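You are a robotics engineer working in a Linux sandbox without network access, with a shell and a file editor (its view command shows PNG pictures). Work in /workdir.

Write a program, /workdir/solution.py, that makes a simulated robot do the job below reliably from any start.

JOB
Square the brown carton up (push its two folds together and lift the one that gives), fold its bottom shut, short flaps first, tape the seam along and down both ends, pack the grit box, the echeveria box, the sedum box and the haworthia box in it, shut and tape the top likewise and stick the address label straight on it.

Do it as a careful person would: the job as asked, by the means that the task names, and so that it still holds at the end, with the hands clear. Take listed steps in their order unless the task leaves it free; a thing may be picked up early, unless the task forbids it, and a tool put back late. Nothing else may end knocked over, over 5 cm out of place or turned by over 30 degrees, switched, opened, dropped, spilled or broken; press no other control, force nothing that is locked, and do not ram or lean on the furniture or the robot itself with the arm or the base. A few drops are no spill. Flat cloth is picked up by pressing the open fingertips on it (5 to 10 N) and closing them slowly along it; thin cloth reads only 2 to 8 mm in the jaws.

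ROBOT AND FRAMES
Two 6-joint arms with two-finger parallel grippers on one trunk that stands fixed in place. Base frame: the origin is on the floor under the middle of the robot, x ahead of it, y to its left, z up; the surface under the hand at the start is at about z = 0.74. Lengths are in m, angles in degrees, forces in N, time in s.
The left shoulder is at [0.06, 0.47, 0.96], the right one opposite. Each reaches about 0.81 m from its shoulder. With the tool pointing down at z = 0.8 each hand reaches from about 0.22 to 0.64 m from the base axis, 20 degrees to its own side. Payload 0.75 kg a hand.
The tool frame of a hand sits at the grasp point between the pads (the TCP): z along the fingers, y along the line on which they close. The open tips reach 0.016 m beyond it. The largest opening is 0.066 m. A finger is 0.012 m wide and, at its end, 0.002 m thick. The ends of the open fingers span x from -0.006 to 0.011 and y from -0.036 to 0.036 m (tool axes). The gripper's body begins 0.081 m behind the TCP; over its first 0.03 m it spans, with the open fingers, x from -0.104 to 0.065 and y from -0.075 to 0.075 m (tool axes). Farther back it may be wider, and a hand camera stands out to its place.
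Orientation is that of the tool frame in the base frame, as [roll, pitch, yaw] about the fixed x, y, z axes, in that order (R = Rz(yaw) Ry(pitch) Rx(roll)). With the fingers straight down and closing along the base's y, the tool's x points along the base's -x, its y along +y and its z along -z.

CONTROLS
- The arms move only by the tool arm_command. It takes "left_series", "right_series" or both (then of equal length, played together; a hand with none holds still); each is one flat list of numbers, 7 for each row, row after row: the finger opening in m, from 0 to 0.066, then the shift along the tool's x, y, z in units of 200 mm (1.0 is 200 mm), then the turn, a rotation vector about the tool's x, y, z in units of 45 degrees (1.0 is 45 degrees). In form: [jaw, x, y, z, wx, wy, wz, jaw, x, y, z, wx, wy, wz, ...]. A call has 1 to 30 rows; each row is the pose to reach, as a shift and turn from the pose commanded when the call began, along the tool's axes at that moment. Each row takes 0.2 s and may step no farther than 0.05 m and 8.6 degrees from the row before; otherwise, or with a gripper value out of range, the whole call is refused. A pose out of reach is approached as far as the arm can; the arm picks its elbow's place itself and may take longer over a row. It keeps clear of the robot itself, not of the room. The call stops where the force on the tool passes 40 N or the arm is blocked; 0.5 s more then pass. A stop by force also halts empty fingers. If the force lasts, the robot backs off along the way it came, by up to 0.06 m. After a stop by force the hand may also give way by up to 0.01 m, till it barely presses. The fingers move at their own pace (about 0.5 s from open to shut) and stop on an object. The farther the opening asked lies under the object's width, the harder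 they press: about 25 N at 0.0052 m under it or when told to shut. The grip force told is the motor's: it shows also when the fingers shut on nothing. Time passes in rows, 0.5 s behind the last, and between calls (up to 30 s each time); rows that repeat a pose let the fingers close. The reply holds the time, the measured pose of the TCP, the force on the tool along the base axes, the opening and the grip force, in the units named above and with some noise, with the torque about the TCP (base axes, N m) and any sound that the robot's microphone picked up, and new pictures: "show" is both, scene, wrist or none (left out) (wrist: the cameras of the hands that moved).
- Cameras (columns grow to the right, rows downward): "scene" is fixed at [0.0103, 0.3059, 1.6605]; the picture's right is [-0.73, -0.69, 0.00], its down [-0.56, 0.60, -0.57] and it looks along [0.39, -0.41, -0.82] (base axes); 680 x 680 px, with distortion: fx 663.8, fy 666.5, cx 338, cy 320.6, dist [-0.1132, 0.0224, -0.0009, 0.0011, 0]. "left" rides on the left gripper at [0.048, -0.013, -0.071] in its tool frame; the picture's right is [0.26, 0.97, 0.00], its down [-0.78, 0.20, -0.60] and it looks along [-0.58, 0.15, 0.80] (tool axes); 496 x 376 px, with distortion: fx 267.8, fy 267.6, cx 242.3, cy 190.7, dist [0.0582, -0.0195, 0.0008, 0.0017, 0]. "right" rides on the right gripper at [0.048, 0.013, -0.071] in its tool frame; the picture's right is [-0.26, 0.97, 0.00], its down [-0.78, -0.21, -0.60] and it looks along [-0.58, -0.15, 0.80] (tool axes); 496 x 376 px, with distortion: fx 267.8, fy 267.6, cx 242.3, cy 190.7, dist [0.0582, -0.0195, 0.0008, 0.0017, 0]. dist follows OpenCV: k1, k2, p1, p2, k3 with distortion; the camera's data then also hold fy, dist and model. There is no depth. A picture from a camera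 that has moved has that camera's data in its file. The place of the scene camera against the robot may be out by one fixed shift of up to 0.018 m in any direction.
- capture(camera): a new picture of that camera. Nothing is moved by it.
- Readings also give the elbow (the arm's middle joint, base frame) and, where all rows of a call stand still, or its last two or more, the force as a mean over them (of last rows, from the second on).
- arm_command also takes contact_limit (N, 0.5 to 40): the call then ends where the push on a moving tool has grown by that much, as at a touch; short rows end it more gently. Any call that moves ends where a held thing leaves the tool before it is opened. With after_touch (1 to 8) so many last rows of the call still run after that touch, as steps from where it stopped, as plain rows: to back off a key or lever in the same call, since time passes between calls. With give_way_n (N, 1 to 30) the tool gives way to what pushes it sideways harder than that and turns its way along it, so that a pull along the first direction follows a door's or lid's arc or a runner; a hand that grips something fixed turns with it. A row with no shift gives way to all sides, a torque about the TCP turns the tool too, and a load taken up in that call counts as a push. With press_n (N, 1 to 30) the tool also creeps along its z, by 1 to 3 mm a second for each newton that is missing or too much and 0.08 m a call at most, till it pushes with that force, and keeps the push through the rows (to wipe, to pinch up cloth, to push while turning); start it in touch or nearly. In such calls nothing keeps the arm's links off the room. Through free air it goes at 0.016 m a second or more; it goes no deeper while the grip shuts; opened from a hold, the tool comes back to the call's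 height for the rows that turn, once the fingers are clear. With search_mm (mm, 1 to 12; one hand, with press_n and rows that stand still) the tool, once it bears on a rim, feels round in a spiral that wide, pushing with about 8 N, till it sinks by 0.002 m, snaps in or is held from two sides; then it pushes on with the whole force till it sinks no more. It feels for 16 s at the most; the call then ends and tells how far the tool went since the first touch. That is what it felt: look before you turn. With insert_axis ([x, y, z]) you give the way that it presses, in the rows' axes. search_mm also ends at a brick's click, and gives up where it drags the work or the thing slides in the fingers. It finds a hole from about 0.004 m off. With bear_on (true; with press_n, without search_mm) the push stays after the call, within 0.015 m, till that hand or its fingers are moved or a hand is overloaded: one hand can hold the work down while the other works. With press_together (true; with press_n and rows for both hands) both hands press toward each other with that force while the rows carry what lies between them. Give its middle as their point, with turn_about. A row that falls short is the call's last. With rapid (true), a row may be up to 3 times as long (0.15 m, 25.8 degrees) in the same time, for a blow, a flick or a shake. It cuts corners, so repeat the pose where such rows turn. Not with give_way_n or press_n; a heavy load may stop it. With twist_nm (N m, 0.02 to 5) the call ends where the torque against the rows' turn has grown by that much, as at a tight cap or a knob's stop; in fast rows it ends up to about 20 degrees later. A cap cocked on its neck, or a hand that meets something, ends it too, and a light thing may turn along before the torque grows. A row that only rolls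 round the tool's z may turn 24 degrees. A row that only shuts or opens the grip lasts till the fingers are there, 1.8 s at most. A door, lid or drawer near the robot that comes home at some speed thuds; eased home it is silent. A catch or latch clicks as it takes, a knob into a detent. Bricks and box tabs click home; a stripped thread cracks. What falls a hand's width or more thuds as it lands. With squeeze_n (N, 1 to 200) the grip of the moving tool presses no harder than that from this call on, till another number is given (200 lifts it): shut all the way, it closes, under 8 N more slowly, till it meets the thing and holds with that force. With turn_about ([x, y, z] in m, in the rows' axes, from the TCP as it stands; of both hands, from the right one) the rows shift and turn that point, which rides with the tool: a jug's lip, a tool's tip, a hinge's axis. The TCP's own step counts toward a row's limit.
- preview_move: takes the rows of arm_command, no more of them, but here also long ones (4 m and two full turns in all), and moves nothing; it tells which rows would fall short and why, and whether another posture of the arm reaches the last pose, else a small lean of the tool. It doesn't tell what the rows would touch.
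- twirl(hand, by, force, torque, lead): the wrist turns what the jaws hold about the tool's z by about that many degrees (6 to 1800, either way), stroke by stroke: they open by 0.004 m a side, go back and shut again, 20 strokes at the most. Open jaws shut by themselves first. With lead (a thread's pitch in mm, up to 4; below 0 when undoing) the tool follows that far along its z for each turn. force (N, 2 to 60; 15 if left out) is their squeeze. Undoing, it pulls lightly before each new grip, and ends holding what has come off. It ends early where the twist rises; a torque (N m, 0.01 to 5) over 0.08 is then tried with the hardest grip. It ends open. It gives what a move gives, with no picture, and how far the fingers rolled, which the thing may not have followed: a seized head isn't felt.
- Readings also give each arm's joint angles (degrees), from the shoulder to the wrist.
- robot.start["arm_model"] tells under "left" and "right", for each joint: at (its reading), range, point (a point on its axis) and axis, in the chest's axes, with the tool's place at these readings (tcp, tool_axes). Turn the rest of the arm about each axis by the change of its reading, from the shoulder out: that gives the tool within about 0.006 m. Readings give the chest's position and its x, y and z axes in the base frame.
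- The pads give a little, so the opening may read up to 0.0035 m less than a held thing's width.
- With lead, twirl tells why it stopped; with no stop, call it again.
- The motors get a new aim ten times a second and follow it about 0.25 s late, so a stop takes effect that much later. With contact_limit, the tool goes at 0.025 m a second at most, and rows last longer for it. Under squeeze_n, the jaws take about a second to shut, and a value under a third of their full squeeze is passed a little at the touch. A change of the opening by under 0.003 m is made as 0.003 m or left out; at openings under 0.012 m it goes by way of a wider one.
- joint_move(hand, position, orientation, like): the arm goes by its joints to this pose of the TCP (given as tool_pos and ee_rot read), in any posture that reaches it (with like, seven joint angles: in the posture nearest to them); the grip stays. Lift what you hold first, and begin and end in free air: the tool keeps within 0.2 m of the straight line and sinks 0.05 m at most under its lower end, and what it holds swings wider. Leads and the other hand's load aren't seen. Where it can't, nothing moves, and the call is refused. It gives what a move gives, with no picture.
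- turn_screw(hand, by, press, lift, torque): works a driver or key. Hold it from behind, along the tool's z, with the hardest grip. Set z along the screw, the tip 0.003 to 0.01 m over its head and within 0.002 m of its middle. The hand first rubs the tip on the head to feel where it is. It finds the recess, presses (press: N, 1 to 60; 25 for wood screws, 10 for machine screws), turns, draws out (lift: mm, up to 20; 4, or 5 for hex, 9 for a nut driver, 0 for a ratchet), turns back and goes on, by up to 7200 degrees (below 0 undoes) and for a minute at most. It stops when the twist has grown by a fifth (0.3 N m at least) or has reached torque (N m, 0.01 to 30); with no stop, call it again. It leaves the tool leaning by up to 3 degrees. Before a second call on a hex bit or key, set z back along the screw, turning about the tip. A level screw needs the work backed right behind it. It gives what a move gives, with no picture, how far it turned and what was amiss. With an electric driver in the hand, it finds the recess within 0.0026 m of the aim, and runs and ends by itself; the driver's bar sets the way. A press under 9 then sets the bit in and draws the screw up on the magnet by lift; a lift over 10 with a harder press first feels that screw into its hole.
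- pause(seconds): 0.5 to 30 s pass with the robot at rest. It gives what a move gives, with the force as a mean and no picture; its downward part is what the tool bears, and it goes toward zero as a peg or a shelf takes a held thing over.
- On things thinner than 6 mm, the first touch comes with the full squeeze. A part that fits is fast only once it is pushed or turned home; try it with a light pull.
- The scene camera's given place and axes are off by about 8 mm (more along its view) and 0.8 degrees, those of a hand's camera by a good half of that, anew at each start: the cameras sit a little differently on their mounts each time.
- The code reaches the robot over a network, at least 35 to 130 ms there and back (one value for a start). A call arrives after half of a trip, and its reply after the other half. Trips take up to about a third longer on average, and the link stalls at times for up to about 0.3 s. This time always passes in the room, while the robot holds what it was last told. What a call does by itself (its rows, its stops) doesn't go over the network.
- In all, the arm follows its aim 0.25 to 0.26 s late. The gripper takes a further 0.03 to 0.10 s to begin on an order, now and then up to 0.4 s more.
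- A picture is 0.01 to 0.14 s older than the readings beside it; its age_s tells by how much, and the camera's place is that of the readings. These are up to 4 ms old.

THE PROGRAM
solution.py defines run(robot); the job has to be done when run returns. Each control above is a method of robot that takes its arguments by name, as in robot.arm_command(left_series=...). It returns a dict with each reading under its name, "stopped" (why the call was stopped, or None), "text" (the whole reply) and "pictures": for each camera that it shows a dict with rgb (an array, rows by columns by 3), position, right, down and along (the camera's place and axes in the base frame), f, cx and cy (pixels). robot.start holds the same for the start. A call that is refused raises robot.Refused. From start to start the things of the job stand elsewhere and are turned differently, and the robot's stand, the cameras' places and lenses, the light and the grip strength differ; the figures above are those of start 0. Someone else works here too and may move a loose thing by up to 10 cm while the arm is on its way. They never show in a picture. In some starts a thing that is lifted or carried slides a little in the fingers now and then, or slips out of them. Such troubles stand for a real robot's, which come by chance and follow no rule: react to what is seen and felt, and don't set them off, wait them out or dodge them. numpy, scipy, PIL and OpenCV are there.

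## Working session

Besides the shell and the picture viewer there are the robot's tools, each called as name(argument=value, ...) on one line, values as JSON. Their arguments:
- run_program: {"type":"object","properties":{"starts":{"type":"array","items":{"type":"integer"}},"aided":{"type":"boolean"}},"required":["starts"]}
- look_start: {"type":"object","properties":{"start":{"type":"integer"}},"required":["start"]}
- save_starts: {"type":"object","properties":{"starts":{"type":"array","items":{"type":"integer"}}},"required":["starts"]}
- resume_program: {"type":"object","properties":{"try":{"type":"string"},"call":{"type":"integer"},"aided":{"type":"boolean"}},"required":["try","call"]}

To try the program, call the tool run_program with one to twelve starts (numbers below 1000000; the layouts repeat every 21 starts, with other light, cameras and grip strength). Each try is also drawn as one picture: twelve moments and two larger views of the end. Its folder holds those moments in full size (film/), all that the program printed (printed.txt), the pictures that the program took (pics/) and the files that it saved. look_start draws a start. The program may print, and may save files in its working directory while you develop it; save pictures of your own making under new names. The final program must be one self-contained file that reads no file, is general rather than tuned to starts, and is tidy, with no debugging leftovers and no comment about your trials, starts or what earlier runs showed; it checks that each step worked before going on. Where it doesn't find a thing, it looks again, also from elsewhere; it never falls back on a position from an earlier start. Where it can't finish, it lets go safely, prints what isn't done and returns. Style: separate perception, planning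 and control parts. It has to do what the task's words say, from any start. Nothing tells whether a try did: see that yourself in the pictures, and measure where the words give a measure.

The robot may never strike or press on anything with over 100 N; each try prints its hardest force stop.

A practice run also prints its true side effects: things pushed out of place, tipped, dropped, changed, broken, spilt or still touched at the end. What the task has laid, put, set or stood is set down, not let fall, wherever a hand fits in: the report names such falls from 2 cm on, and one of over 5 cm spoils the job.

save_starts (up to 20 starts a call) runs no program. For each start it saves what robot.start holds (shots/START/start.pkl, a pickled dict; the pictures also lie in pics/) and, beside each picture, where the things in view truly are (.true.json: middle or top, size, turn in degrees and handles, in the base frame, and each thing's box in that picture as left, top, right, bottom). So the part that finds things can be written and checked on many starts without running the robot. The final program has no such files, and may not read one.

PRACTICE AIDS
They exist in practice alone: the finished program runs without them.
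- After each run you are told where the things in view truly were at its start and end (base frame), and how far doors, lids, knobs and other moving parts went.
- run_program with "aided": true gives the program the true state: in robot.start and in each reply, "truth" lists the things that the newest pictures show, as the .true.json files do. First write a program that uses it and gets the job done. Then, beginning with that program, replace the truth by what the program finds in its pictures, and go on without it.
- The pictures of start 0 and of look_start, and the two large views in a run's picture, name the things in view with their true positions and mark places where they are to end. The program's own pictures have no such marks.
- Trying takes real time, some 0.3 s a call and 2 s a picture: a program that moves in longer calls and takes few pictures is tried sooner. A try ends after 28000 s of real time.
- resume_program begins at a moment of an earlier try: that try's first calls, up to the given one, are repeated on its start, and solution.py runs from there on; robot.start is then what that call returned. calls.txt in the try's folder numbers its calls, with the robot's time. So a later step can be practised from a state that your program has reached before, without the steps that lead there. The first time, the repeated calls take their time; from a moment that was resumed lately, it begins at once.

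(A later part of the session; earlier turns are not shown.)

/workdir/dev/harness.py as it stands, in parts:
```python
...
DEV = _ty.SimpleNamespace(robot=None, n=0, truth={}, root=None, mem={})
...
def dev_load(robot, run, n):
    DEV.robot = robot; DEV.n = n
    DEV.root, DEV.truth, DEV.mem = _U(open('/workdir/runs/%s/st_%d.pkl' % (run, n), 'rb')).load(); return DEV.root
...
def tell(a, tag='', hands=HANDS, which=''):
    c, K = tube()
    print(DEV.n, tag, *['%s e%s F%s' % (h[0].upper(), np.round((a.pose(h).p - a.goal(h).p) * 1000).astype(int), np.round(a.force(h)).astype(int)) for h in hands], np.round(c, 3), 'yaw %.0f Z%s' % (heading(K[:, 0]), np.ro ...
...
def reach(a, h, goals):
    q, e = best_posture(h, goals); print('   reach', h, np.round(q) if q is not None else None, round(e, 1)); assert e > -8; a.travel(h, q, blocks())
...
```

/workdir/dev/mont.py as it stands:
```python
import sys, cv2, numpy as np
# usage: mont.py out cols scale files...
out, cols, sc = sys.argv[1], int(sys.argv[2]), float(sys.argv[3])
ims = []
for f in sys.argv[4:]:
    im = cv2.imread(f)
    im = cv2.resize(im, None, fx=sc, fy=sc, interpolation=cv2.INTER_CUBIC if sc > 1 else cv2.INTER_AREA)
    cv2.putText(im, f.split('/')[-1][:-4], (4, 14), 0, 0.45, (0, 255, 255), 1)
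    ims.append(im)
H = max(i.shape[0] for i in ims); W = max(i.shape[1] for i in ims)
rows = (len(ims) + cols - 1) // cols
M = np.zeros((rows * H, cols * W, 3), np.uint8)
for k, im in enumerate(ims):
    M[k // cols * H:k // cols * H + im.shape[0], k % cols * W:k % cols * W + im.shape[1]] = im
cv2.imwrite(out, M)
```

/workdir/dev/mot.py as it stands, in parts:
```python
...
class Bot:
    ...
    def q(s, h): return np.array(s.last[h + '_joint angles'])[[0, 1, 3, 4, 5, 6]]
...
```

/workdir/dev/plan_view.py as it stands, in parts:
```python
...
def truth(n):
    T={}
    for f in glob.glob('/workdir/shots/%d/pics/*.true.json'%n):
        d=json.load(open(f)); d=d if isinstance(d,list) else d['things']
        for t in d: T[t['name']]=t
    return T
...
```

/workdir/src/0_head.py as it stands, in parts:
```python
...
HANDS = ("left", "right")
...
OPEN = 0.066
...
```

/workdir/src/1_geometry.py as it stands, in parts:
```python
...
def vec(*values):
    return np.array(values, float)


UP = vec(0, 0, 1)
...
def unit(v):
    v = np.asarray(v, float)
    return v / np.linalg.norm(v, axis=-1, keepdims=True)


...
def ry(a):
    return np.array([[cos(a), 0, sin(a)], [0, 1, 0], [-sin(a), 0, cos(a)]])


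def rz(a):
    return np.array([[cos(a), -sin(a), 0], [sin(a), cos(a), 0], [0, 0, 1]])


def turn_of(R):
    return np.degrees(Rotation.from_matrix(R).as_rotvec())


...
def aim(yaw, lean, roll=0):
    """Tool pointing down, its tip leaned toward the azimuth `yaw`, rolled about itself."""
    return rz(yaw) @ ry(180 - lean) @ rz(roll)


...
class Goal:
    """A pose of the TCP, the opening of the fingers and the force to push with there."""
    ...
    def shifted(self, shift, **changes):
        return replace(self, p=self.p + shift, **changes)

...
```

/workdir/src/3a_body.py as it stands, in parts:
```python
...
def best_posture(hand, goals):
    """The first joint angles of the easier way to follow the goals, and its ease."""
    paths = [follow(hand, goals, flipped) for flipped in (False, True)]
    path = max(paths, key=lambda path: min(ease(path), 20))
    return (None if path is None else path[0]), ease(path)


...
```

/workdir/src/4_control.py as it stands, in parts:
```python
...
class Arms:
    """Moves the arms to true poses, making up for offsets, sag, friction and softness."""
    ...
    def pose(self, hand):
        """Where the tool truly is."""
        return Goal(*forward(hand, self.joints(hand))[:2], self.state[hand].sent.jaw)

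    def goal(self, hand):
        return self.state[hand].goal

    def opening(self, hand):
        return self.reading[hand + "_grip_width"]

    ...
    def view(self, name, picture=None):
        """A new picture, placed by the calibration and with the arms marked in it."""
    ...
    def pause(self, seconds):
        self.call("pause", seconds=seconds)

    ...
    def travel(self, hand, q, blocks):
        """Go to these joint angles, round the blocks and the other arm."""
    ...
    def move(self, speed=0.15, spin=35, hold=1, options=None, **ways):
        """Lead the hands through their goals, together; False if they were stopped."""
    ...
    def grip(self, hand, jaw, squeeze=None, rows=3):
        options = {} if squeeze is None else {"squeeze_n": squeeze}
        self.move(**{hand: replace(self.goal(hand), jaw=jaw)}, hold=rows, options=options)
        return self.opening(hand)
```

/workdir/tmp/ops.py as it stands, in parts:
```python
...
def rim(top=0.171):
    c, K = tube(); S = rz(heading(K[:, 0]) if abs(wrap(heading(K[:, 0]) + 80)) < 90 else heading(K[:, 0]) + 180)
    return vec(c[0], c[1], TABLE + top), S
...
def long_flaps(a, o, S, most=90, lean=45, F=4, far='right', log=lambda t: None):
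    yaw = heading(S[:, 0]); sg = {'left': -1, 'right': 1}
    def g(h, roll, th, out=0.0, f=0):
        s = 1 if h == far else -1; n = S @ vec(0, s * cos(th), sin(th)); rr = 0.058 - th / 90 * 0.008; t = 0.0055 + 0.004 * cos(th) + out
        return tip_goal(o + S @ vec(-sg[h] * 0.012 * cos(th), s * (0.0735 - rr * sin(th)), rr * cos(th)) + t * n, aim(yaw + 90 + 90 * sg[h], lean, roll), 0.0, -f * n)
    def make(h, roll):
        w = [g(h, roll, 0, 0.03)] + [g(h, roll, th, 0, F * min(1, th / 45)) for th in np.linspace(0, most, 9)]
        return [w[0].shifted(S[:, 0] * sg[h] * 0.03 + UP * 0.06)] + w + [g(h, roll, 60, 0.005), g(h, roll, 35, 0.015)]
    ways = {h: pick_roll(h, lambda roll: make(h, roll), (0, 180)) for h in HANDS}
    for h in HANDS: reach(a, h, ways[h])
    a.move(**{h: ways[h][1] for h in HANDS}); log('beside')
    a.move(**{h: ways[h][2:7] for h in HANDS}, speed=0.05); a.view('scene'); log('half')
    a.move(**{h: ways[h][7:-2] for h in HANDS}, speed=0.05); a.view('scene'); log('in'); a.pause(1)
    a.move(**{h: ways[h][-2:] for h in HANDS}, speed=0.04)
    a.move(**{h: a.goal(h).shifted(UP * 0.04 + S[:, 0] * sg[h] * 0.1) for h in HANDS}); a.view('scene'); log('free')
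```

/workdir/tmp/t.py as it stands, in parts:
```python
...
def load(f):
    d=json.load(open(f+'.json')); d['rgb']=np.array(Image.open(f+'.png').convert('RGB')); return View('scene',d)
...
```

resume_program(try="028_start13", call=55, aided=true)

```text
start 13: the program ran to its end; ended at 192 s after 30 calls; force stops 1, the hardest at 40 N; side effects: none; picture: runs/029_start13/film.png
truly, at the start (base frame, m): brown carton middle [0.43, -0.155, 0.742], turned -90.0 degrees; grit box middle [0.615, -0.047, 0.756], turned 151.0 degrees; brown carton inside top [0.388, -0.155, 0.818], turned -90.0 degrees; echeveria box middle [0.28, 0.183, 0.76], turned 100.0 degrees; sedum box middle [0.469, 0.041, 0.76], turned 115.0 degrees; haworthia box middle [0.427, 0.211, 0.76], turned -160.0 degrees; address label middle [0.578, 0.07, 0.815], turned -90.0 degrees; brown carton left bottom flap middle [0.348, -0.12, 0.748], turned to 0.0 degrees (shut 90.0, open 0.0); brown carton front bottom flap middle [0.344, -0.155, 0.742], turned to 0.0 degrees (shut 90.0, open 0.0); brown carton left wall middle [0.43, -0.12, 0.748], turned to 2.0 degrees (shut 90.0, open 0.0); brown carton left top flap middle [0.512, -0.12, 0.748], turned to 0.0 degrees (shut 90.0, open 0.0); brown carton back bottom flap middle [0.344, -0.305, 0.751], turned to 0.0 degrees (shut 90.0, open 0.0); brown carton front top flap middle [0.516, -0.155, 0.742], turned to 0.0 degrees (shut 90.0, open 0.0); brown carton back wall middle [0.43, -0.305, 0.751], turned to 178.0 degrees (shut 90.0, open 0.0); brown carton right bottom flap middle [0.347, -0.34, 0.744], turned to -0.0 degrees (shut 90.0, open 0.0); brown carton right wall middle [0.43, -0.34, 0.744], turned to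 2.0 degrees (shut 90.0, open 0.0)
truly, at the end (base frame, m): brown carton middle [0.329, -0.091, 0.864], turned -110.0 degrees; grit box middle [0.615, -0.047, 0.756], turned 151.0 degrees; echeveria box middle [0.28, 0.183, 0.76], turned 100.0 degrees; sedum box middle [0.493, 0.074, 0.76], turned 112.0 degrees; haworthia box middle [0.427, 0.211, 0.76], turned -160.0 degrees; address label middle [0.578, 0.07, 0.815], turned -90.0 degrees; brown carton back bottom flap middle [0.472, -0.146, 0.95], turned to 1.1 degrees (shut 90.0, open 0.0); brown carton front bottom flap middle [0.33, -0.091, 0.95], turned to 1.0 degrees (shut 90.0, open 0.0); brown carton left bottom flap middle [0.425, -0.048, 0.917], turned to 76.4 degrees (shut 90.0, open 0.0); brown carton right bottom flap middle [0.376, -0.189, 0.918], turned to 75.4 degrees (shut 90.0, open 0.0); brown carton back wall middle [0.472, -0.146, 0.864], turned to 91.7 degrees (shut 90.0, open 0.0); brown carton left wall middle [0.438, -0.013, 0.864], turned to 88.3 degrees (shut 90.0, open 0.0); brown carton right wall middle [0.363, -0.224, 0.864], turned to 88.3 degrees (shut 90.0, open 0.0); brown carton back top flap middle [0.473, -0.146, 0.778], turned to -0.7 degrees (shut 90.0, open 0.0); brown carton front top flap middle [0.329, -0.091, 0.778], turned to 0.4 degrees (shut 90.0, open 0.0); brown carton left top flap middle [0.437, -0.018, 0.782], turned to 7.7 degrees (shut 90.0, open 0.0)
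truly, parts that move: brown carton left bottom flap turns from 90 (shut) to 0 (open) degrees: 0 at the start, 0 to 138.6 on the way, 76.4 at the end; brown carton front bottom flap turns from 90 (shut) to 0 (open) degrees: 0 at the start, 0 to 12 on the way, 1 at the end; brown carton left wall turns from 90 (shut) to 0 (open) degrees: 2 at the start, 2 to 90.3 on the way, 88.3 at the end; brown carton left top flap turns from 90 (shut) to 0 (open) degrees: 0 at the start, 0 to 7.7 on the way, 7.7 at the end; brown carton back bottom flap turns from 90 (shut) to 0 (open) degrees: 0 at the start, -1.3 to 12.4 on the way, 1.1 at the end; brown carton front top flap turns from 90 (shut) to 0 (open) degrees: 0 at the start, 0 to 2.8 on the way, 0.4 at the end; brown carton back wall turns from 90 (shut) to 0 (open) degrees: 178 at the start, 89.7 to 178 on the way, 91.7 at the end; brown carton right bottom flap turns from 90 (shut) to 0 (open) degrees: -0 at the start, -0 to 136.4 on the way, 75.4 at the end
   reach left [  54.   16.   79.    6.   68. -109.] 20.4
   reach right [14. 17. 77. 18. 87. -5.] 33.6
61 beside L e[0 1 1] F[-4  5 -1] R e[-1  1  1] F[-1  0  1] [ 0.404 -0.122  0.864] yaw -71 Z[-0.  0. -1.] bbf=0 fbf=1 lbf=0 lw=88 rbf=0
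63 half L e[-1 -1  3] F[-3  4  4] R e[-3  6  2] F[2 0 6] [ 0.403 -0.12   0.864] yaw -71 Z[-0.  0. -1.] bbf=0 fbf=1 lbf=59 lw=88 rbf=63
65 in L e[-2  3 -4] F[ 5 -9  4] R e[-1 -3 -3] F[-2  4  4] [ 0.403 -0.12   0.864] yaw -71 Z[-0.  0. -1.] bbf=0 fbf=1 lbf=138 lw=88 rbf=136
69 free L e[-1  0 -1] F[ 4 -7  2] R e[ 1 -1 -2] F[ 1  0 -2] [ 0.404 -0.12   0.864] yaw -71 Z[-0.  0. -1.] bbf=0 fbf=1 lbf=77 lw=88 rbf=76
   reach left [68. 29. 63.  3. 43. -4.] 24.6
   reach right [ 24.  47.  32.  45.  94. -78.] 11.1
75 beside L e[0 1 2] F[-3  8  0] R e[ 0  0 -3] F[9 4 2] [ 0.404 -0.12   0.864] yaw -71 Z[-0.  0. -1.] bbf=0 fbf=1 lbf=77 lw=88 rbf=76
77 half L e[-50 -23  18] F[-16   1  14] R e[ 22 -17  11] F[23  4 10] [ 0.392 -0.139  0.864] yaw -85 Z[-0.  0. -1.] bbf=12 fbf=12 lbf=77 lw=90 rbf=76
   call 78 {'stopped': 'stopped in row 7 (right hand): the force on the tool passed its limit at 40 N (the readings are from after the stop); the commanded pose 
79 in L e[0 0 0] F[-3  6  2] R e[0 0 0] F[-1 -1 -1] [ 0.389 -0.144  0.864] yaw -87 Z[-0.  0. -1.] bbf=11 fbf=9 lbf=77 lw=90 rbf=76
83 free L e[ 6  1 15] F[ 3 -6  0] R e[-2  2  8] F[ 1  0 -2] [ 0.4   -0.119  0.864] yaw -110 Z[ 0.  0. -1.] bbf=1 fbf=1 lbf=76 lw=88 rbf=75
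85  L e[ 6  1 15] F[ 3 -6  0] R e[-2  2  8] F[ 1  0 -2] [ 0.4   -0.119  0.864] yaw -110 Z[ 0.  0. -1.] bbf=1 btf=-1 bw=92 fbf=1 ftf=0 lbf=76 ltf=8 lw=88 rbf=75 rtf=0? rw=88
```

```bash
cd /workdir
cat > tmp/e.py <<'EOF'
def trial(robot):
    a = dev_load(robot, '029_start13', 65)
    log = lambda t: (a.view('scene'), tell(a, t, which='bottom'))
    o, S = rim(); G = {h: a.goal(h) for h in HANDS}; sg = {'left': -1, 'right': 1}
    up = {h: G[h].shifted(UP * 0.055 - S[:, 0] * sg[h] * 0.012, push=np.zeros(3)) for h in HANDS}
    mid = {h: G[h].shifted(UP * 0.02 - S[:, 0] * sg[h] * 0.012) for h in HANDS}
    def release(t): a.move(**{h: [mid[h], up[h]] for h in HANDS}, speed=0.04); log(t)
    def press(extra=0): a.move(**{h: [mid[h], G[h], G[h].shifted(extra * (S[:, 0] * sg[h] - UP))] for h in HANDS}, speed=0.05); log('pressed')
    a.pause(10); release('10 s')
    press(); release('again 0 s')
    press(); a.pause(30); release('again 30 s')
    press(0.007); release('deeper')
EOF
./go
```

```text
dry run ok, calls up to 81
```

resume_program(try="029_start13", call=65, aided=true)

```text
start 13: the program ran to its end; ended at 225 s after 16 calls; force stops 0; side effects: none; picture: runs/030_start13/film.png
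truly, at the start (base frame, m): brown carton middle [0.43, -0.155, 0.742], turned -90.0 degrees; grit box middle [0.615, -0.047, 0.756], turned 151.0 degrees; brown carton inside top [0.388, -0.155, 0.818], turned -90.0 degrees; echeveria box middle [0.28, 0.183, 0.76], turned 100.0 degrees; sedum box middle [0.469, 0.041, 0.76], turned 115.0 degrees; haworthia box middle [0.427, 0.211, 0.76], turned -160.0 degrees; address label middle [0.578, 0.07, 0.815], turned -90.0 degrees; brown carton left bottom flap middle [0.348, -0.12, 0.748], turned to 0.0 degrees (shut 90.0, open 0.0); brown carton front bottom flap middle [0.344, -0.155, 0.742], turned to 0.0 degrees (shut 90.0, open 0.0); brown carton left wall middle [0.43, -0.12, 0.748], turned to 2.0 degrees (shut 90.0, open 0.0); brown carton left top flap middle [0.512, -0.12, 0.748], turned to 0.0 degrees (shut 90.0, open 0.0); brown carton back bottom flap middle [0.344, -0.305, 0.751], turned to 0.0 degrees (shut 90.0, open 0.0); brown carton front top flap middle [0.516, -0.155, 0.742], turned to 0.0 degrees (shut 90.0, open 0.0); brown carton back wall middle [0.43, -0.305, 0.751], turned to 178.0 degrees (shut 90.0, open 0.0); brown carton right bottom flap middle [0.347, -0.34, 0.744], turned to -0.0 degrees (shut 90.0, open 0.0); brown carton right wall middle [0.43, -0.34, 0.744], turned to 2.0 degrees (shut 90.0, open 0.0)
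truly, at the end (base frame, m): brown carton middle [0.333, -0.144, 0.864], turned -72.0 degrees; grit box middle [0.615, -0.047, 0.756], turned 151.0 degrees; brown carton inside top [0.406, -0.121, 0.906], turned -72.0 degrees; echeveria box middle [0.28, 0.183, 0.76], turned 100.0 degrees; sedum box middle [0.493, 0.074, 0.76], turned 112.0 degrees; haworthia box middle [0.427, 0.211, 0.76], turned -160.0 degrees; brown carton right bottom flap middle [0.429, -0.192, 0.911], turned to 85.3 degrees (shut 90.0, open 0.0); brown carton left bottom flap middle [0.383, -0.052, 0.912], turned to 84.4 degrees (shut 90.0, open 0.0); brown carton back bottom flap middle [0.48, -0.099, 0.95], turned to -0.3 degrees (shut 90.0, open 0.0); brown carton left wall middle [0.372, -0.015, 0.864], turned to 89.2 degrees (shut 90.0, open 0.0); brown carton right wall middle [0.44, -0.229, 0.864], turned to 89.2 degrees (shut 90.0, open 0.0); brown carton front bottom flap middle [0.334, -0.144, 0.95], turned to 1.3 degrees (shut 90.0, open 0.0); brown carton back wall middle [0.48, -0.1, 0.864], turned to 90.8 degrees (shut 90.0, open 0.0); brown carton left top flap middle [0.374, -0.02, 0.782], turned to 7.7 degrees (shut 90.0, open 0.0); brown carton right top flap middle [0.44, -0.228, 0.782], turned to 0.2 degrees (shut 90.0, open 0.0); brown carton back top flap middle [0.48, -0.099, 0.778], turned to -0.8 degrees (shut 90.0, open 0.0)
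truly, parts that move: brown carton left bottom flap turns from 90 (shut) to 0 (open) degrees: 0 at the start, 0 to 139.6 on the way, 84.4 at the end; brown carton front bottom flap turns from 90 (shut) to 0 (open) degrees: 0 at the start, 0 to 1.3 on the way, 1.3 at the end; brown carton left wall turns from 90 (shut) to 0 (open) degrees: 2 at the start, 2 to 89.2 on the way, 89.2 at the end; brown carton left top flap turns from 90 (shut) to 0 (open) degrees: 0 at the start, 0 to 7.7 on the way, 7.7 at the end; brown carton back bottom flap turns from 90 (shut) to 0 (open) degrees: 0 at the start, -1.3 to 0 on the way, -0.3 at the end; brown carton front top flap turns from 90 (shut) to 0 (open) degrees: 0 at the start, 0 to 0 on the way, 0 at the end; brown carton back wall turns from 90 (shut) to 0 (open) degrees: 178 at the start, 90.8 to 178 on the way, 90.8 at the end; brown carton right bottom flap turns from 90 (shut) to 0 (open) degrees: -0 at the start, -0 to 140.6 on the way, 85.3 at the end
68 10 s L e[ 1  1 -2] F[0 0 0] R e[ 0 -2 -1] F[ 2  1 -1] [ 0.405 -0.121  0.864] yaw -72 Z[-0.  0. -1.] bbf=0 fbf=1 lbf=84 lw=89 rbf=84
70 pressed L e[ 1  4 -4] F[  6 -10   3] R e[ 1 -8 -3] F[0 3 5] [ 0.405 -0.121  0.864] yaw -72 Z[-0.  0. -1.] bbf=0 fbf=1 lbf=140 lw=89 rbf=139
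72 again 0 s L e[1 1 4] F[-1  3  1] R e[ 0 -2 -2] F[ 0 -1 -2] [ 0.405 -0.122  0.864] yaw -72 Z[-0.  0. -1.] bbf=0 fbf=1 lbf=84 lw=89 rbf=84
74 pressed L e[ 0  3 -3] F[  5 -10   3] R e[ 2 -8 -2] F[0 2 4] [ 0.405 -0.122  0.864] yaw -72 Z[-0.  0. -1.] bbf=0 fbf=1 lbf=140 lw=89 rbf=139
77 again 30 s L e[ 2  2 -2] F[-2  4 -1] R e[ 1 -2 -2] F[ 0  0 -2] [ 0.406 -0.122  0.864] yaw -72 Z[-0.  0. -1.] bbf=0 fbf=1 lbf=84 lw=89 rbf=85
79 pressed L e[ 1 -2  5] F[  9 -17   4] R e[0 0 4] F[ 0  7 14] [ 0.406 -0.12   0.864] yaw -71 Z[-0.  0. -1.] bbf=0 fbf=1 lbf=138 lw=89 rbf=140
81 deeper L e[ 1  1 -1] F[-4  7 -3] R e[ 1 -2 -3] F[ 1  0 -2] [ 0.406 -0.122  0.864] yaw -72 Z[-0.  0. -1.] bbf=0 fbf=1 lbf=84 lw=89 rbf=85
```

```bash
cd /workdir
cat > tmp/e.py <<'EOF'
def trial(robot):
    a = dev_load(robot, '030_start13', 81)
    log = lambda t: tell(a, t, which='bottom')
    o, S = rim(); sg = {'left': -1, 'right': 1}
    a.move(**{h: a.goal(h).shifted(UP * 0.04 + S[:, 0] * sg[h] * 0.1) for h in HANDS})
    long_flaps(a, *rim(), log=log, far='right')
    a.view('right'); a.view('left'); tell(a)
EOF
python3 - <<'EOF'
s=open('tmp/ops.py').read()
s=s.replace("""    a.move(**{h: ways[h][2:7] for h in HANDS}, speed=0.05); a.view('scene'); log('half')
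    a.move(**{h: ways[h][7:-2] for h in HANDS}, speed=0.05); a.view('scene'); log('in'); a.pause(1)""","""    a.move(**{h: ways[h][2:5] for h in HANDS}, speed=0.05); a.view('scene'); log('third')
    a.move(**{h: ways[h][5:7] for h in HANDS}, speed=0.05); a.view('scene'); log('half')
    a.move(**{h: ways[h][7:-2] for h in HANDS}, speed=0.05); a.view('scene'); log('in'); a.pause(12)""")
open('tmp/ops.py','w').write(s)
EOF
./go
```

```text
   reach left [68. 29. 62.  4. 43. -6.] 24.0
   reach right [ 23.  45.  34.  45.  93. -79.] 13.1
dry run ok, calls up to 100
```

resume_program(try="030_start13", call=81, aided=true)

```text
start 13: the program ran to its end; ended at 258 s after 19 calls; force stops 0; side effects: none; picture: runs/031_start13/film.png
truly, at the start (base frame, m): brown carton middle [0.43, -0.155, 0.742], turned -90.0 degrees; grit box middle [0.615, -0.047, 0.756], turned 151.0 degrees; brown carton inside top [0.388, -0.155, 0.818], turned -90.0 degrees; echeveria box middle [0.28, 0.183, 0.76], turned 100.0 degrees; sedum box middle [0.469, 0.041, 0.76], turned 115.0 degrees; haworthia box middle [0.427, 0.211, 0.76], turned -160.0 degrees; address label middle [0.578, 0.07, 0.815], turned -90.0 degrees; brown carton left bottom flap middle [0.348, -0.12, 0.748], turned to 0.0 degrees (shut 90.0, open 0.0); brown carton front bottom flap middle [0.344, -0.155, 0.742], turned to 0.0 degrees (shut 90.0, open 0.0); brown carton left wall middle [0.43, -0.12, 0.748], turned to 2.0 degrees (shut 90.0, open 0.0); brown carton left top flap middle [0.512, -0.12, 0.748], turned to 0.0 degrees (shut 90.0, open 0.0); brown carton back bottom flap middle [0.344, -0.305, 0.751], turned to 0.0 degrees (shut 90.0, open 0.0); brown carton front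 top flap middle [0.516, -0.155, 0.742], turned to 0.0 degrees (shut 90.0, open 0.0); brown carton back wall middle [0.43, -0.305, 0.751], turned to 178.0 degrees (shut 90.0, open 0.0); brown carton right bottom flap middle [0.347, -0.34, 0.744], turned to -0.0 degrees (shut 90.0, open 0.0); brown carton right wall middle [0.43, -0.34, 0.744], turned to 2.0 degrees (shut 90.0, open 0.0)
truly, at the end (base frame, m): brown carton middle [0.324, -0.139, 0.864], turned -82.0 degrees; grit box middle [0.615, -0.047, 0.756], turned 151.0 degrees; echeveria box middle [0.28, 0.183, 0.76], turned 100.0 degrees; sedum box middle [0.493, 0.074, 0.76], turned 112.0 degrees; haworthia box middle [0.427, 0.211, 0.76], turned -160.0 degrees; address label middle [0.578, 0.07, 0.815], turned -90.0 degrees; brown carton back bottom flap middle [0.446, -0.123, 0.935], turned to 53.1 degrees (shut 90.0, open 0.0); brown carton front bottom flap middle [0.354, -0.134, 0.935], turned to 53.1 degrees (shut 90.0, open 0.0); brown carton left bottom flap middle [0.389, -0.056, 0.91], turned to 88.0 degrees (shut 90.0, open 0.0); brown carton right bottom flap middle [0.412, -0.202, 0.91], turned to 88.0 degrees (shut 90.0, open 0.0); brown carton left wall middle [0.384, -0.018, 0.864], turned to 88.8 degrees (shut 90.0, open 0.0); brown carton back wall middle [0.477, -0.119, 0.864], turned to 91.2 degrees (shut 90.0, open 0.0); brown carton right wall middle [0.417, -0.239, 0.864], turned to 88.8 degrees (shut 90.0, open 0.0); brown carton left top flap middle [0.385, -0.023, 0.782], turned to 7.6 degrees (shut 90.0, open 0.0); brown carton back top flap middle [0.477, -0.119, 0.778], turned to -0.7 degrees (shut 90.0, open 0.0); brown carton right top flap middle [0.417, -0.239, 0.782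], turned to 0.2 degrees (shut 90.0, open 0.0)
truly, parts that move: brown carton left bottom flap turns from 90 (shut) to 0 (open) degrees: 0 at the start, 0 to 139.6 on the way, 88 at the end; brown carton front bottom flap turns from 90 (shut) to 0 (open) degrees: 0 at the start, 0 to 90.3 on the way, 53.1 at the end; brown carton left wall turns from 90 (shut) to 0 (open) degrees: 2 at the start, 2 to 91.2 on the way, 88.8 at the end; brown carton left top flap turns from 90 (shut) to 0 (open) degrees: 0 at the start, 0 to 7.7 on the way, 7.6 at the end; brown carton back bottom flap turns from 90 (shut) to 0 (open) degrees: 0 at the start, -0.3 to 90.3 on the way, 53.1 at the end; brown carton front top flap turns from 90 (shut) to 0 (open) degrees: 0 at the start, 0 to 2.7 on the way, 1.1 at the end; brown carton back wall turns from 90 (shut) to 0 (open) degrees: 178 at the start, 88.8 to 178 on the way, 91.2 at the end; brown carton right bottom flap turns from 90 (shut) to 0 (open) degrees: -0 at the start, -0 to 140.6 on the way, 88 at the end
   reach left [68. 29. 62.  4. 43. -6.] 24.0
   reach right [ 23.  45.  34.  45.  93. -79.] 13.1
88 beside L e[0 1 1] F[-3  8 -1] R e[ 0  0 -7] F[8 4 0] [ 0.406 -0.122  0.864] yaw -72 Z[-0.  0. -1.] bbf=0 fbf=1 lbf=84 lw=89 rbf=85
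90 third L e[-16  -7   5] F[-9  7  2] R e[ 5 -5 -2] F[12  4  2] [ 0.399 -0.126  0.864] yaw -80 Z[-0.  0. -1.] bbf=17 fbf=20 lbf=85 lw=91 rbf=85
92 half L e[-18  -9   5] F[-5 -6  8] R e[ 5 -4  2] F[12  5  6] [ 0.398 -0.128  0.864] yaw -82 Z[-0.  0. -1.] bbf=35 fbf=39 lbf=86 lw=90 rbf=86
94 in L e[-7 -5  6] F[-1 -3 10] R e[0 2 7] F[ 3  3 10] [ 0.397 -0.127  0.864] yaw -82 Z[-0.  0. -1.] bbf=90 fbf=90 lbf=90 lw=87 rbf=90
98 free L e[ 0 -1  0] F[ 1 -4 -1] R e[ 1 -3 -2] F[ 2  0 -3] [ 0.4   -0.128  0.864] yaw -82 Z[-0.  0. -1.] bbf=53 fbf=53 lbf=88 lw=89 rbf=88
100  L e[ 0 -1  0] F[ 1 -4 -1] R e[ 1 -3 -2] F[ 2  0 -3] [ 0.4   -0.128  0.864] yaw -82 Z[-0.  0. -1.] bbf=53 btf=-1 bw=91 fbf=53 ftf=1? lbf=88 ltf=8 lw=89 rbf=88 rtf=0 rw=89
```

```bash
cd /workdir
for r in 004 011 012 013 014 015 016; do echo $r: $(ls runs/${r}_*/pics | grep png | tr '\n' ' '); done; sed -n '/^def run/,$p' runs/013_start13/solution.py; cat runs/013_start13/printed.txt | cut -c1-250
```

```text
004: 000_left.png 000_right.png 000_scene.png 001_left.png 001_right.png 001_scene.png 002_left.png 002_right.png 002_scene.png 003_left.png 003_right.png 003_scene.png 004_left.png 004_right.png 004_scene.png
011: 000_left.png 000_right.png 000_scene.png 001_right.png 002_scene.png 003_right.png
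012: 000_left.png 000_right.png 000_scene.png 001_right.png 001_scene.png 006_right.png 006_scene.png 011_right.png 017_right.png 017_scene.png 022_right.png 027_right.png 027_scene.png 032_right.png
013: 000_left.png 000_right.png 000_scene.png 001_right.png 001_scene.png 004_right.png 004_scene.png 006_right.png 006_scene.png
014: 009_right.png 009_scene.png 013_scene.png 021_scene.png 022_left.png 023_right.png 023_scene.png 024_left.png
015: 010_right.png 010_scene.png 014_scene.png 022_scene.png 023_left.png 024_right.png 024_scene.png 025_left.png
016: 010_right.png 010_scene.png 011_left.png 011_right.png 011_scene.png 012_right.png 012_scene.png 018_scene.png 019_left.png 024_scene.png 025_left.png 026_right.png 026_scene.png 027_left.png
def run(robot):
    b = Bot(robot)
    c = b.truth['brown carton']; C0 = vec(*c['centre'][:2], 0.74); A0 = Rz(c['yaw'])
    b.go(right=(vec(0.33, -0.5, 0.98), aim(0, 0), 0.066), show='both')
    def st(tag):
        g = b.truth['red tape gun']; p, R = b.meas('right')
        print(b.n, tag, 'gun in tool', np.round((g['centre'] - p) @ R * 1000), 'handle', np.round((g['handles'][0] - p) @ R * 1000), 'e', np.round((p - b.cmd['right'][0]) * 1000), b.force('right'), b.last['right_moment'], b.last['right_grip_width'], b.last['right_grasp_force'])
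    g = b.truth['red tape gun']; C = vec(*g['centre']); A = Rz(g['yaw'])
    R = aim(g['yaw'], 15); P = C + A @ vec(-0.046, -0.017, -0.006)
    b.go(right=[(P + vec(0, 0, 0.08), R, 0.05), (P, R, 0.05)], hold=2)
    b.go(right=(P, R, 0.0), hold=5); st('shut')
    b.go(right=(P + vec(0, 0, 0.25), R, 0.0), v=0.015, hold=3, show='both'); st('up')
    G2T = A.T @ R; grip = vec(-0.046 - 0.1415, -0.017 + 0.0505, -0.006)
    b.mem.update(G2T=G2T, grip=grip)
    G = np.column_stack([vec(0, 0, -1), vec(0, -1, 0), vec(-1, 0, 0)])
    G = Rz(40) @ G
    roller = vec(0.50, -0.3, 0.85)
    print(ik('right', roller + G @ grip, G @ G2T), ik('right', roller + G @ grip, G @ G2T, True), b.q('right'))
    b.go(right=b.swing('right', roller + G @ grip, G @ G2T), hold=3, show='both'); st('work'); print(b.q('right'))
3 shut gun in tool [-40.  27.   5.] handle [ 49.   7. -21.] e [ 5.  5. -1.] [ 0.  -0.2  3.2] [-0.22, -0.24, -0.12] 0.022 25.0
4 up gun in tool [-37.  20.  20.] handle [ 38.   2. -35.] e [ -4.   5. -18.] [ 0.9  0.2 -6.6] [-0.13, 0.18, 0.05] 0.022 25.4
[  4.3172   2.0623 122.0815 111.8704  37.3813  52.6704] [   4.3172    2.0623  122.0815  -68.1296  -37.3813 -127.3296] [-20.9  -1.5 105.3   9.5  66.7 -34.3]
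6 work gun in tool [-41.   0.  26.] handle [ 37. -18. -25.] e [-1. -2. -3.] [-1.  -0.7 -2.9] [-0.04, -0.02, 0.1] 0.022 25.1
[  4.    2.1 122.3 111.5  37.5  53.1]
```

```bash
cd /workdir && python3 dev/mont.py tmp/m.png 3 1.0 runs/011_start13/pics/001_right.png runs/011_start13/pics/003_right.png runs/013_start13/pics/004_right.png runs/016_start13/pics/011_left.png runs/016_start13/pics/019_left.png runs/016_start13/pics/025_left.png runs/016_start13/pics/011_right.png runs/016_start13/pics/012_right.png runs/016_start13/pics/026_right.png
```

```text
(no output)
```

View /workdir/tmp/m.png

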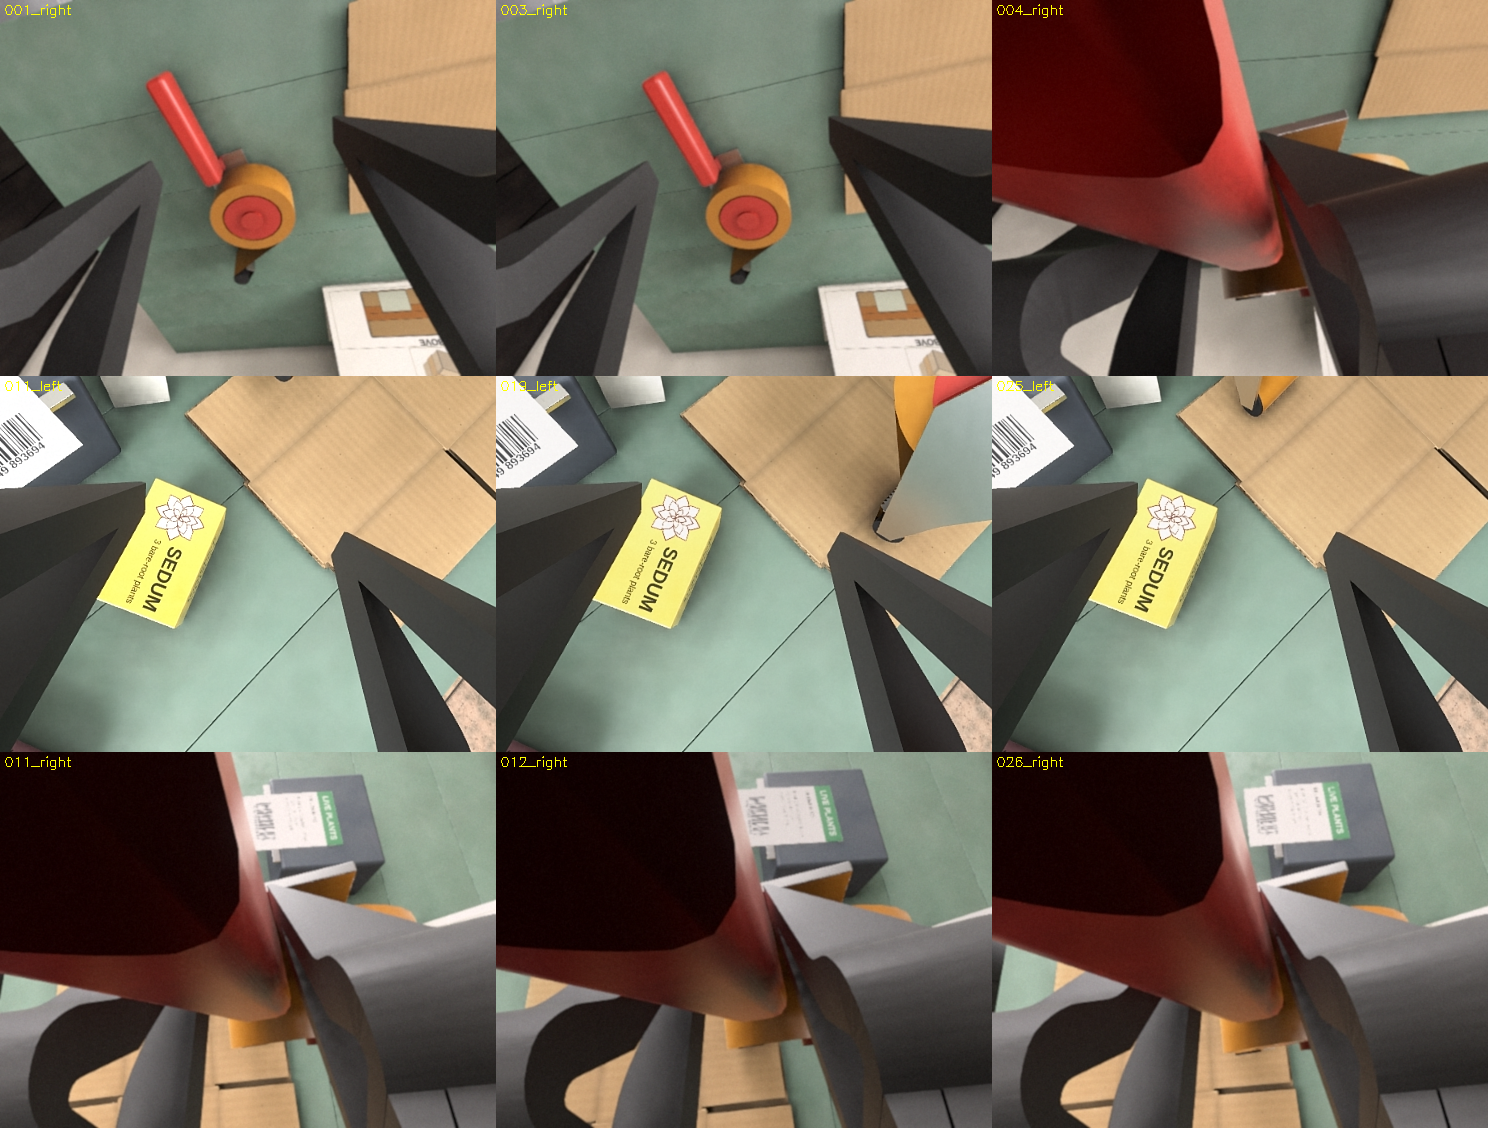

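```bash
cd /workdir && python3 -c "
import cv2, numpy as np
a=cv2.imread('runs/025_start13/pics/073_scene.png')[545:680,360:570]
a=cv2.resize(a,None,fx=4,fy=4,interpolation=cv2.INTER_CUBIC)
b=cv2.imread('runs/016_start13/pics/019_left.png')[0:180,340:496]
b=cv2.resize(b,None,fx=3,fy=3,interpolation=cv2.INTER_CUBIC)
cv2.imwrite('tmp/m.png',np.hstack([a,b]))"; grep -h "red tape gun" -A0 shots/*/pics/*.true.json | head -0; python3 - <<'EOF'
import sys; sys.path.insert(0,'/workdir/dev')
from plan_view import truth
for n in range(20):
    T=truth(n)
    if 'red tape gun' in T: print(n,T['red tape gun'])
EOF
```

```text
(no output)
```

View /workdir/tmp/m.png

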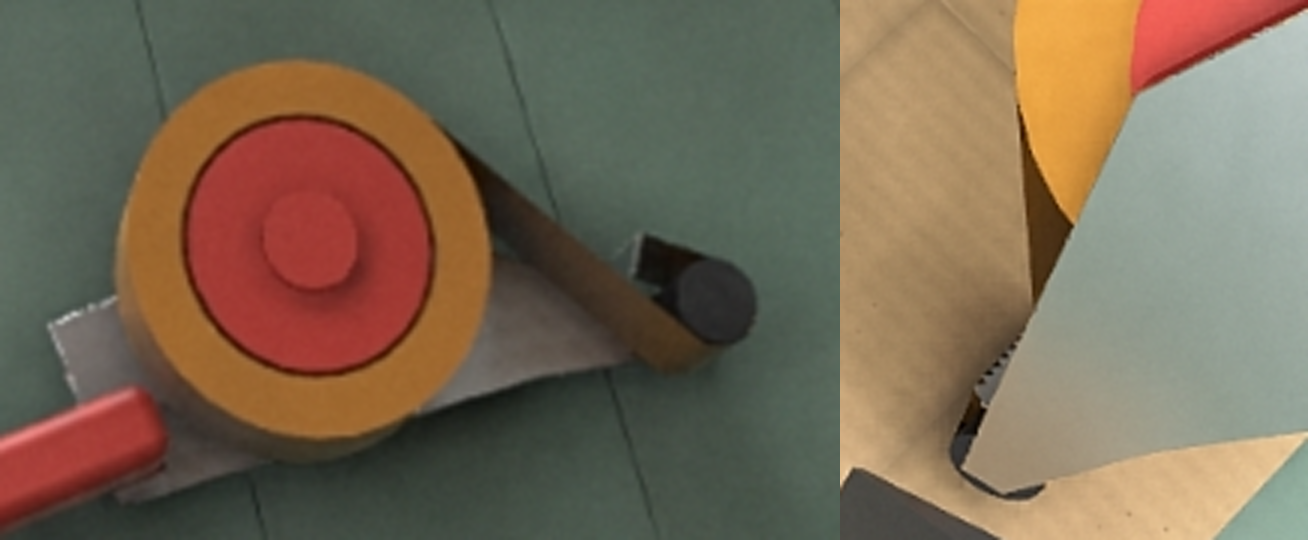

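```bash
cd /workdir && cat >> tmp/ops.py <<'EOF'
ROLLER = vec(0.1415, -0.0505, 0)
def gun_in_tool(a, tag=''):
    g = DEV.truth['red tape gun']; P = a.pose('right'); c, h = ((vec(*x) - P.p) @ P.R for x in (g['centre'], g['handles'][0]))
    u = unit(c - h); z = unit(np.cross(u, vec(0, DEV.mem.get('ysign', 1), 0))); T = np.column_stack([u, np.cross(z, u), z]) @ rz(-10.3)
    print(DEV.n, tag, 'fresh' if g['n'] == DEV.n else 'OLD', 'lam %.1f inplane %.1f' % (math.degrees(math.atan2(T[2, 0], abs(T[0, 0]))), math.degrees(math.asin(T[1, 0]))), 'tcp in gun', np.round(-c @ T * 1000), 'roller in tool', np.round((c + T @ ROLLER) * 1000), 'e', np.round((P.p - a.goal('right').p) * 1000), 'turn', np.round(turn_of(a.goal('right').R.T @ P.R), 1), 'w %.4f' % a.opening('right'))
    if g['n'] == DEV.n: DEV.mem['gun'] = (c + T @ ROLLER, T)
def gun_goal(roller, S, pitch, push=(0, 0, 0)):
    """pitch > 0: handle toward -X (the way of travel)"""
    r, T = DEV.mem['gun']; G = S @ ry(-pitch) @ np.column_stack([vec(0, 0, -1), vec(1, 0, 0), vec(0, -1, 0)]); R = G @ T.T
    push = vec(*push); g = Goal(roller - R @ r, R, 0.0, push); g.at = r
    return g
def take_gun(a, lam=48, roll=180, xh=-0.046):
    g = DEV.truth['red tape gun']; C = vec(*g['centre']); A = rz(g['yaw']); DEV.mem['gun0'] = (C, A); DEV.mem['ysign'] = -1 if roll else 1
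    G = Goal(C + A @ vec(xh, -0.017, -0.002), aim(g['yaw'], lam, roll), 0.045)
    a.grip('right', 0.045, rows=1); reach(a, 'right', [G.shifted(UP * 0.09), G, G.shifted(UP * 0.2)])
    a.move(right=G, speed=0.08); a.grip('right', 0.0, rows=5); a.view('right'); gun_in_tool(a, 'shut')
    a.load['right'] = (4.4, (C + A @ vec(0.03, 0, 0) - G.p) @ G.R)
    a.move(right=G.shifted(UP * 0.06, jaw=0.0), speed=0.03); a.view('right'); gun_in_tool(a, 'up')
    a.move(right=G.shifted(UP * 0.2, jaw=0.0), speed=0.08)
EOF
cat > tmp/e.py <<'EOF'
def trial(robot):
    a = dev_load(robot, '031_start13', 100)
    a.move(right=Goal(vec(0.33, -0.5, 1.0), aim(0, 0), OPEN), left=a.goal('left').shifted(vec(-0.02, 0.1, 0.03))); a.view('right')
    if 'red tape gun' not in DEV.truth: DEV.truth['red tape gun'] = dict(centre=[0.42, -0.53, 0.769], yaw=10, handles=[[0.33, -0.56, 0.769]], n=0, size=[.3, .12, .06])
    print(DEV.truth['red tape gun'])
    take_gun(a); a.view('right'); gun_in_tool(a, 'high')
    S = rz(-60); p = vec(0.42, -0.35, 0.9)
    way = [gun_goal(p, S, k) for k in (0, -30, -60, 0, 30, 60, 0)]
    print(best_posture('right', way), best_posture('right', [a.goal('right')] + way), a.state['right'].q)
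    for k in (0, -60, 0, 60, 0):
        a.move(right=gun_goal(p, S, k) if k <= 0 else gun_goal(p + UP * 0.1, S, k), spin=30); a.view('right'); gun_in_tool(a, 'pitch %d' % k)
        if k: a.view('scene')
EOF
./go 20
```

```text
{'name': 'red tape gun', 'centre': [0.469, -0.556, 0.769], 'size': [0.307, 0.125, 0.058], 'yaw': 10.0, 'tilt': 0, 'foot_top_z': [0.74, 0.798], 'handles': [[0.38, -0.589, 0.769]], 'n': 41}
   reach right [-32.   9. 140. 105.  31.  42.] 23.8
109 shut OLD lam 48.8 inplane -0.2 tcp in gun [-42. -22.   2.] roller in tool [119.  28. 140.] e [ 4. -4.  5.] turn [-0.6  0.9 -0.4] w 0.0000
111 up OLD lam 50.8 inplane -1.3 tcp in gun [-38. -24.  75.] roller in tool [ 56.  22. 187.] e [ 9. -5. 17.] turn [-1.3  2.9  0.4] w 0.0000
113 high OLD lam 51.9 inplane -1.7 tcp in gun [-37. -24. 224.] roller in tool [-65.  21. 279.] e [10. -5. 26.] turn [-1.5  3.9  0.9] w 0.0000
Traceback (most recent call last):
  File "/workdir/dev/dry.py", line 30, in <module>
    G['run'](Mock()); print('dry run ok, calls up to', G['DEV'].n)
    ~~~~~~~~^^^^^^^^
  File "/workdir/solution.py", line 837, in run
    try: trial(robot)
         ~~~~~^^^^^^^
  File "/workdir/solution.py", line 928, in trial
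    way = [gun_goal(p, S, k) for k in (0, -30, -60, 0, 30, 60, 0)]
           ~~~~~~~~^^^^^^^^^
  File "/workdir/solution.py", line 908, in gun_goal
    r, T = DEV.mem['gun']; G = S @ ry(-pitch) @ np.column_stack([vec(0, 0, -1), vec(1, 0, 0), vec(0, -1, 0)]); R = G @ T.T
           ~~~~~~~^^^^^^^
KeyError: 'gun'
```

```bash
cd /workdir && python3 - <<'EOF'
s=open('tmp/ops.py').read()
s=s.replace("""    a.move(right=G.shifted(UP * 0.2, jaw=0.0), speed=0.08)
""","""    T = aim(0, lam + 9, roll).T; DEV.mem.setdefault('gun', (T @ (ROLLER - vec(xh, -0.017, 0)), T))
    p = vec(0.36, -0.48, 1.0); y = g['yaw']
    a.move(right=[G.shifted(UP * 0.15, jaw=0.0), Goal(p, aim(y, 0, roll))], speed=0.1)
    if roll:
        k = 1 if a.state['right'].q[5] > 0 else -1
        a.move(right=[Goal(p, aim(y, 0, k * 90)), Goal(p, aim(y, 0, 0))], spin=40)
def gun_way(S, *steps):
    out = []
    for (p0, k0, f0), (p1, k1, f1) in zip(steps, steps[1:]):
        n = max(1, int(abs(k1 - k0) / 6)); f0, f1 = vec(*f0), vec(*f1)
        out += [gun_goal(p0 + (p1 - p0) * t, S, k0 + (k1 - k0) * t, f0 + (f1 - f0) * t) for t in np.arange(1, n + 1) / n]
    return out
O = (0, 0, 0)
""")
open('tmp/ops.py','w').write(s)
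EOF
cat > tmp/e.py <<'EOF'
def trial(robot):
    a = dev_load(robot, '031_start13', 100)
    a.move(right=Goal(vec(0.33, -0.5, 1.0), aim(0, 0), OPEN), left=a.goal('left').shifted(vec(-0.02, 0.1, 0.03))); a.view('right')
    take_gun(a); a.view('scene'); gun_in_tool(a, 'high')
    S = rz(-70); p = vec(0.46, -0.40, 0.88); last = 0
    a.move(right=gun_goal(p, S, 0))
    for k in (0, -50, 0, 45, 0):
        a.move(right=gun_way(S, (p, last, O), (p, k, O)), spin=30); a.view('scene'); gun_in_tool(a, 'pitch %d' % k); last = k
        print(np.round(a.state['right'].q))
    a.view('right')
EOF
./go 20 | cut -c1-150
```

```text
   reach right [-32.   9. 140. 105.  31.  42.] 23.8
109 shut OLD lam 48.8 inplane -0.2 tcp in gun [-42. -22.   2.] roller in tool [119.  28. 140.] e [ 4. -4.  5.] turn [-0.6  0.9 -0.4] w 0.0000
111 up OLD lam 50.8 inplane -1.3 tcp in gun [-38. -24.  75.] roller in tool [ 56.  22. 187.] e [ 9. -5. 17.] turn [-1.3  2.9  0.4] w 0.0000
114 high OLD lam 1.3 inplane 20.1 tcp in gun [ -52. -114. -242.] roller in tool [-198.    7.  247.] e [ 5. -1. 10.] turn [ 0.9 -1.5 -0.5] w 0.0000
117 pitch 0 OLD lam 36.2 inplane 10.3 tcp in gun [  72. -100. -320.] roller in tool [127. -36. 304.] e [ 7.  2. 20.] turn [ 0.5 -3.2 -0.8] w 0.0000
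[  0.  -9. 105.  13.  53. -25.]
119 pitch -50 OLD lam 36.5 inplane 8.8 tcp in gun [  82. -155. -159.] roller in tool [ 34. -94. 173.] e [ 8.  1. 25.] turn [-1.6 -3.2 -1. ] w 0.0000
[-31.  27.  86.  56.  87. -50.]
121 pitch 0 OLD lam 36.4 inplane 10.6 tcp in gun [  67. -101. -323.] roller in tool [126. -36. 309.] e [ 2.  2. 22.] turn [ 0.8 -3.4 -0.6] w 0.0000
[  0.  -9. 105.  13.  53. -25.]
123 pitch 45 OLD lam 35.5 inplane 10.9 tcp in gun [  45.   51. -382.] roller in tool [160. 118. 355.] e [ 7.  0. 19.] turn [ 2.8 -2.8 -1.5] w 0.0000
[ 48.  -2. 113. -58.  67.  38.]
125 pitch 0 OLD lam 36.0 inplane 10.6 tcp in gun [  70.  -98. -320.] roller in tool [124. -33. 305.] e [ 6. -0. 20.] turn [ 0.7 -3.  -0.5] w 0.0000
[  0.  -9. 105.  13.  53. -25.]
dry run ok, calls up to 126
```

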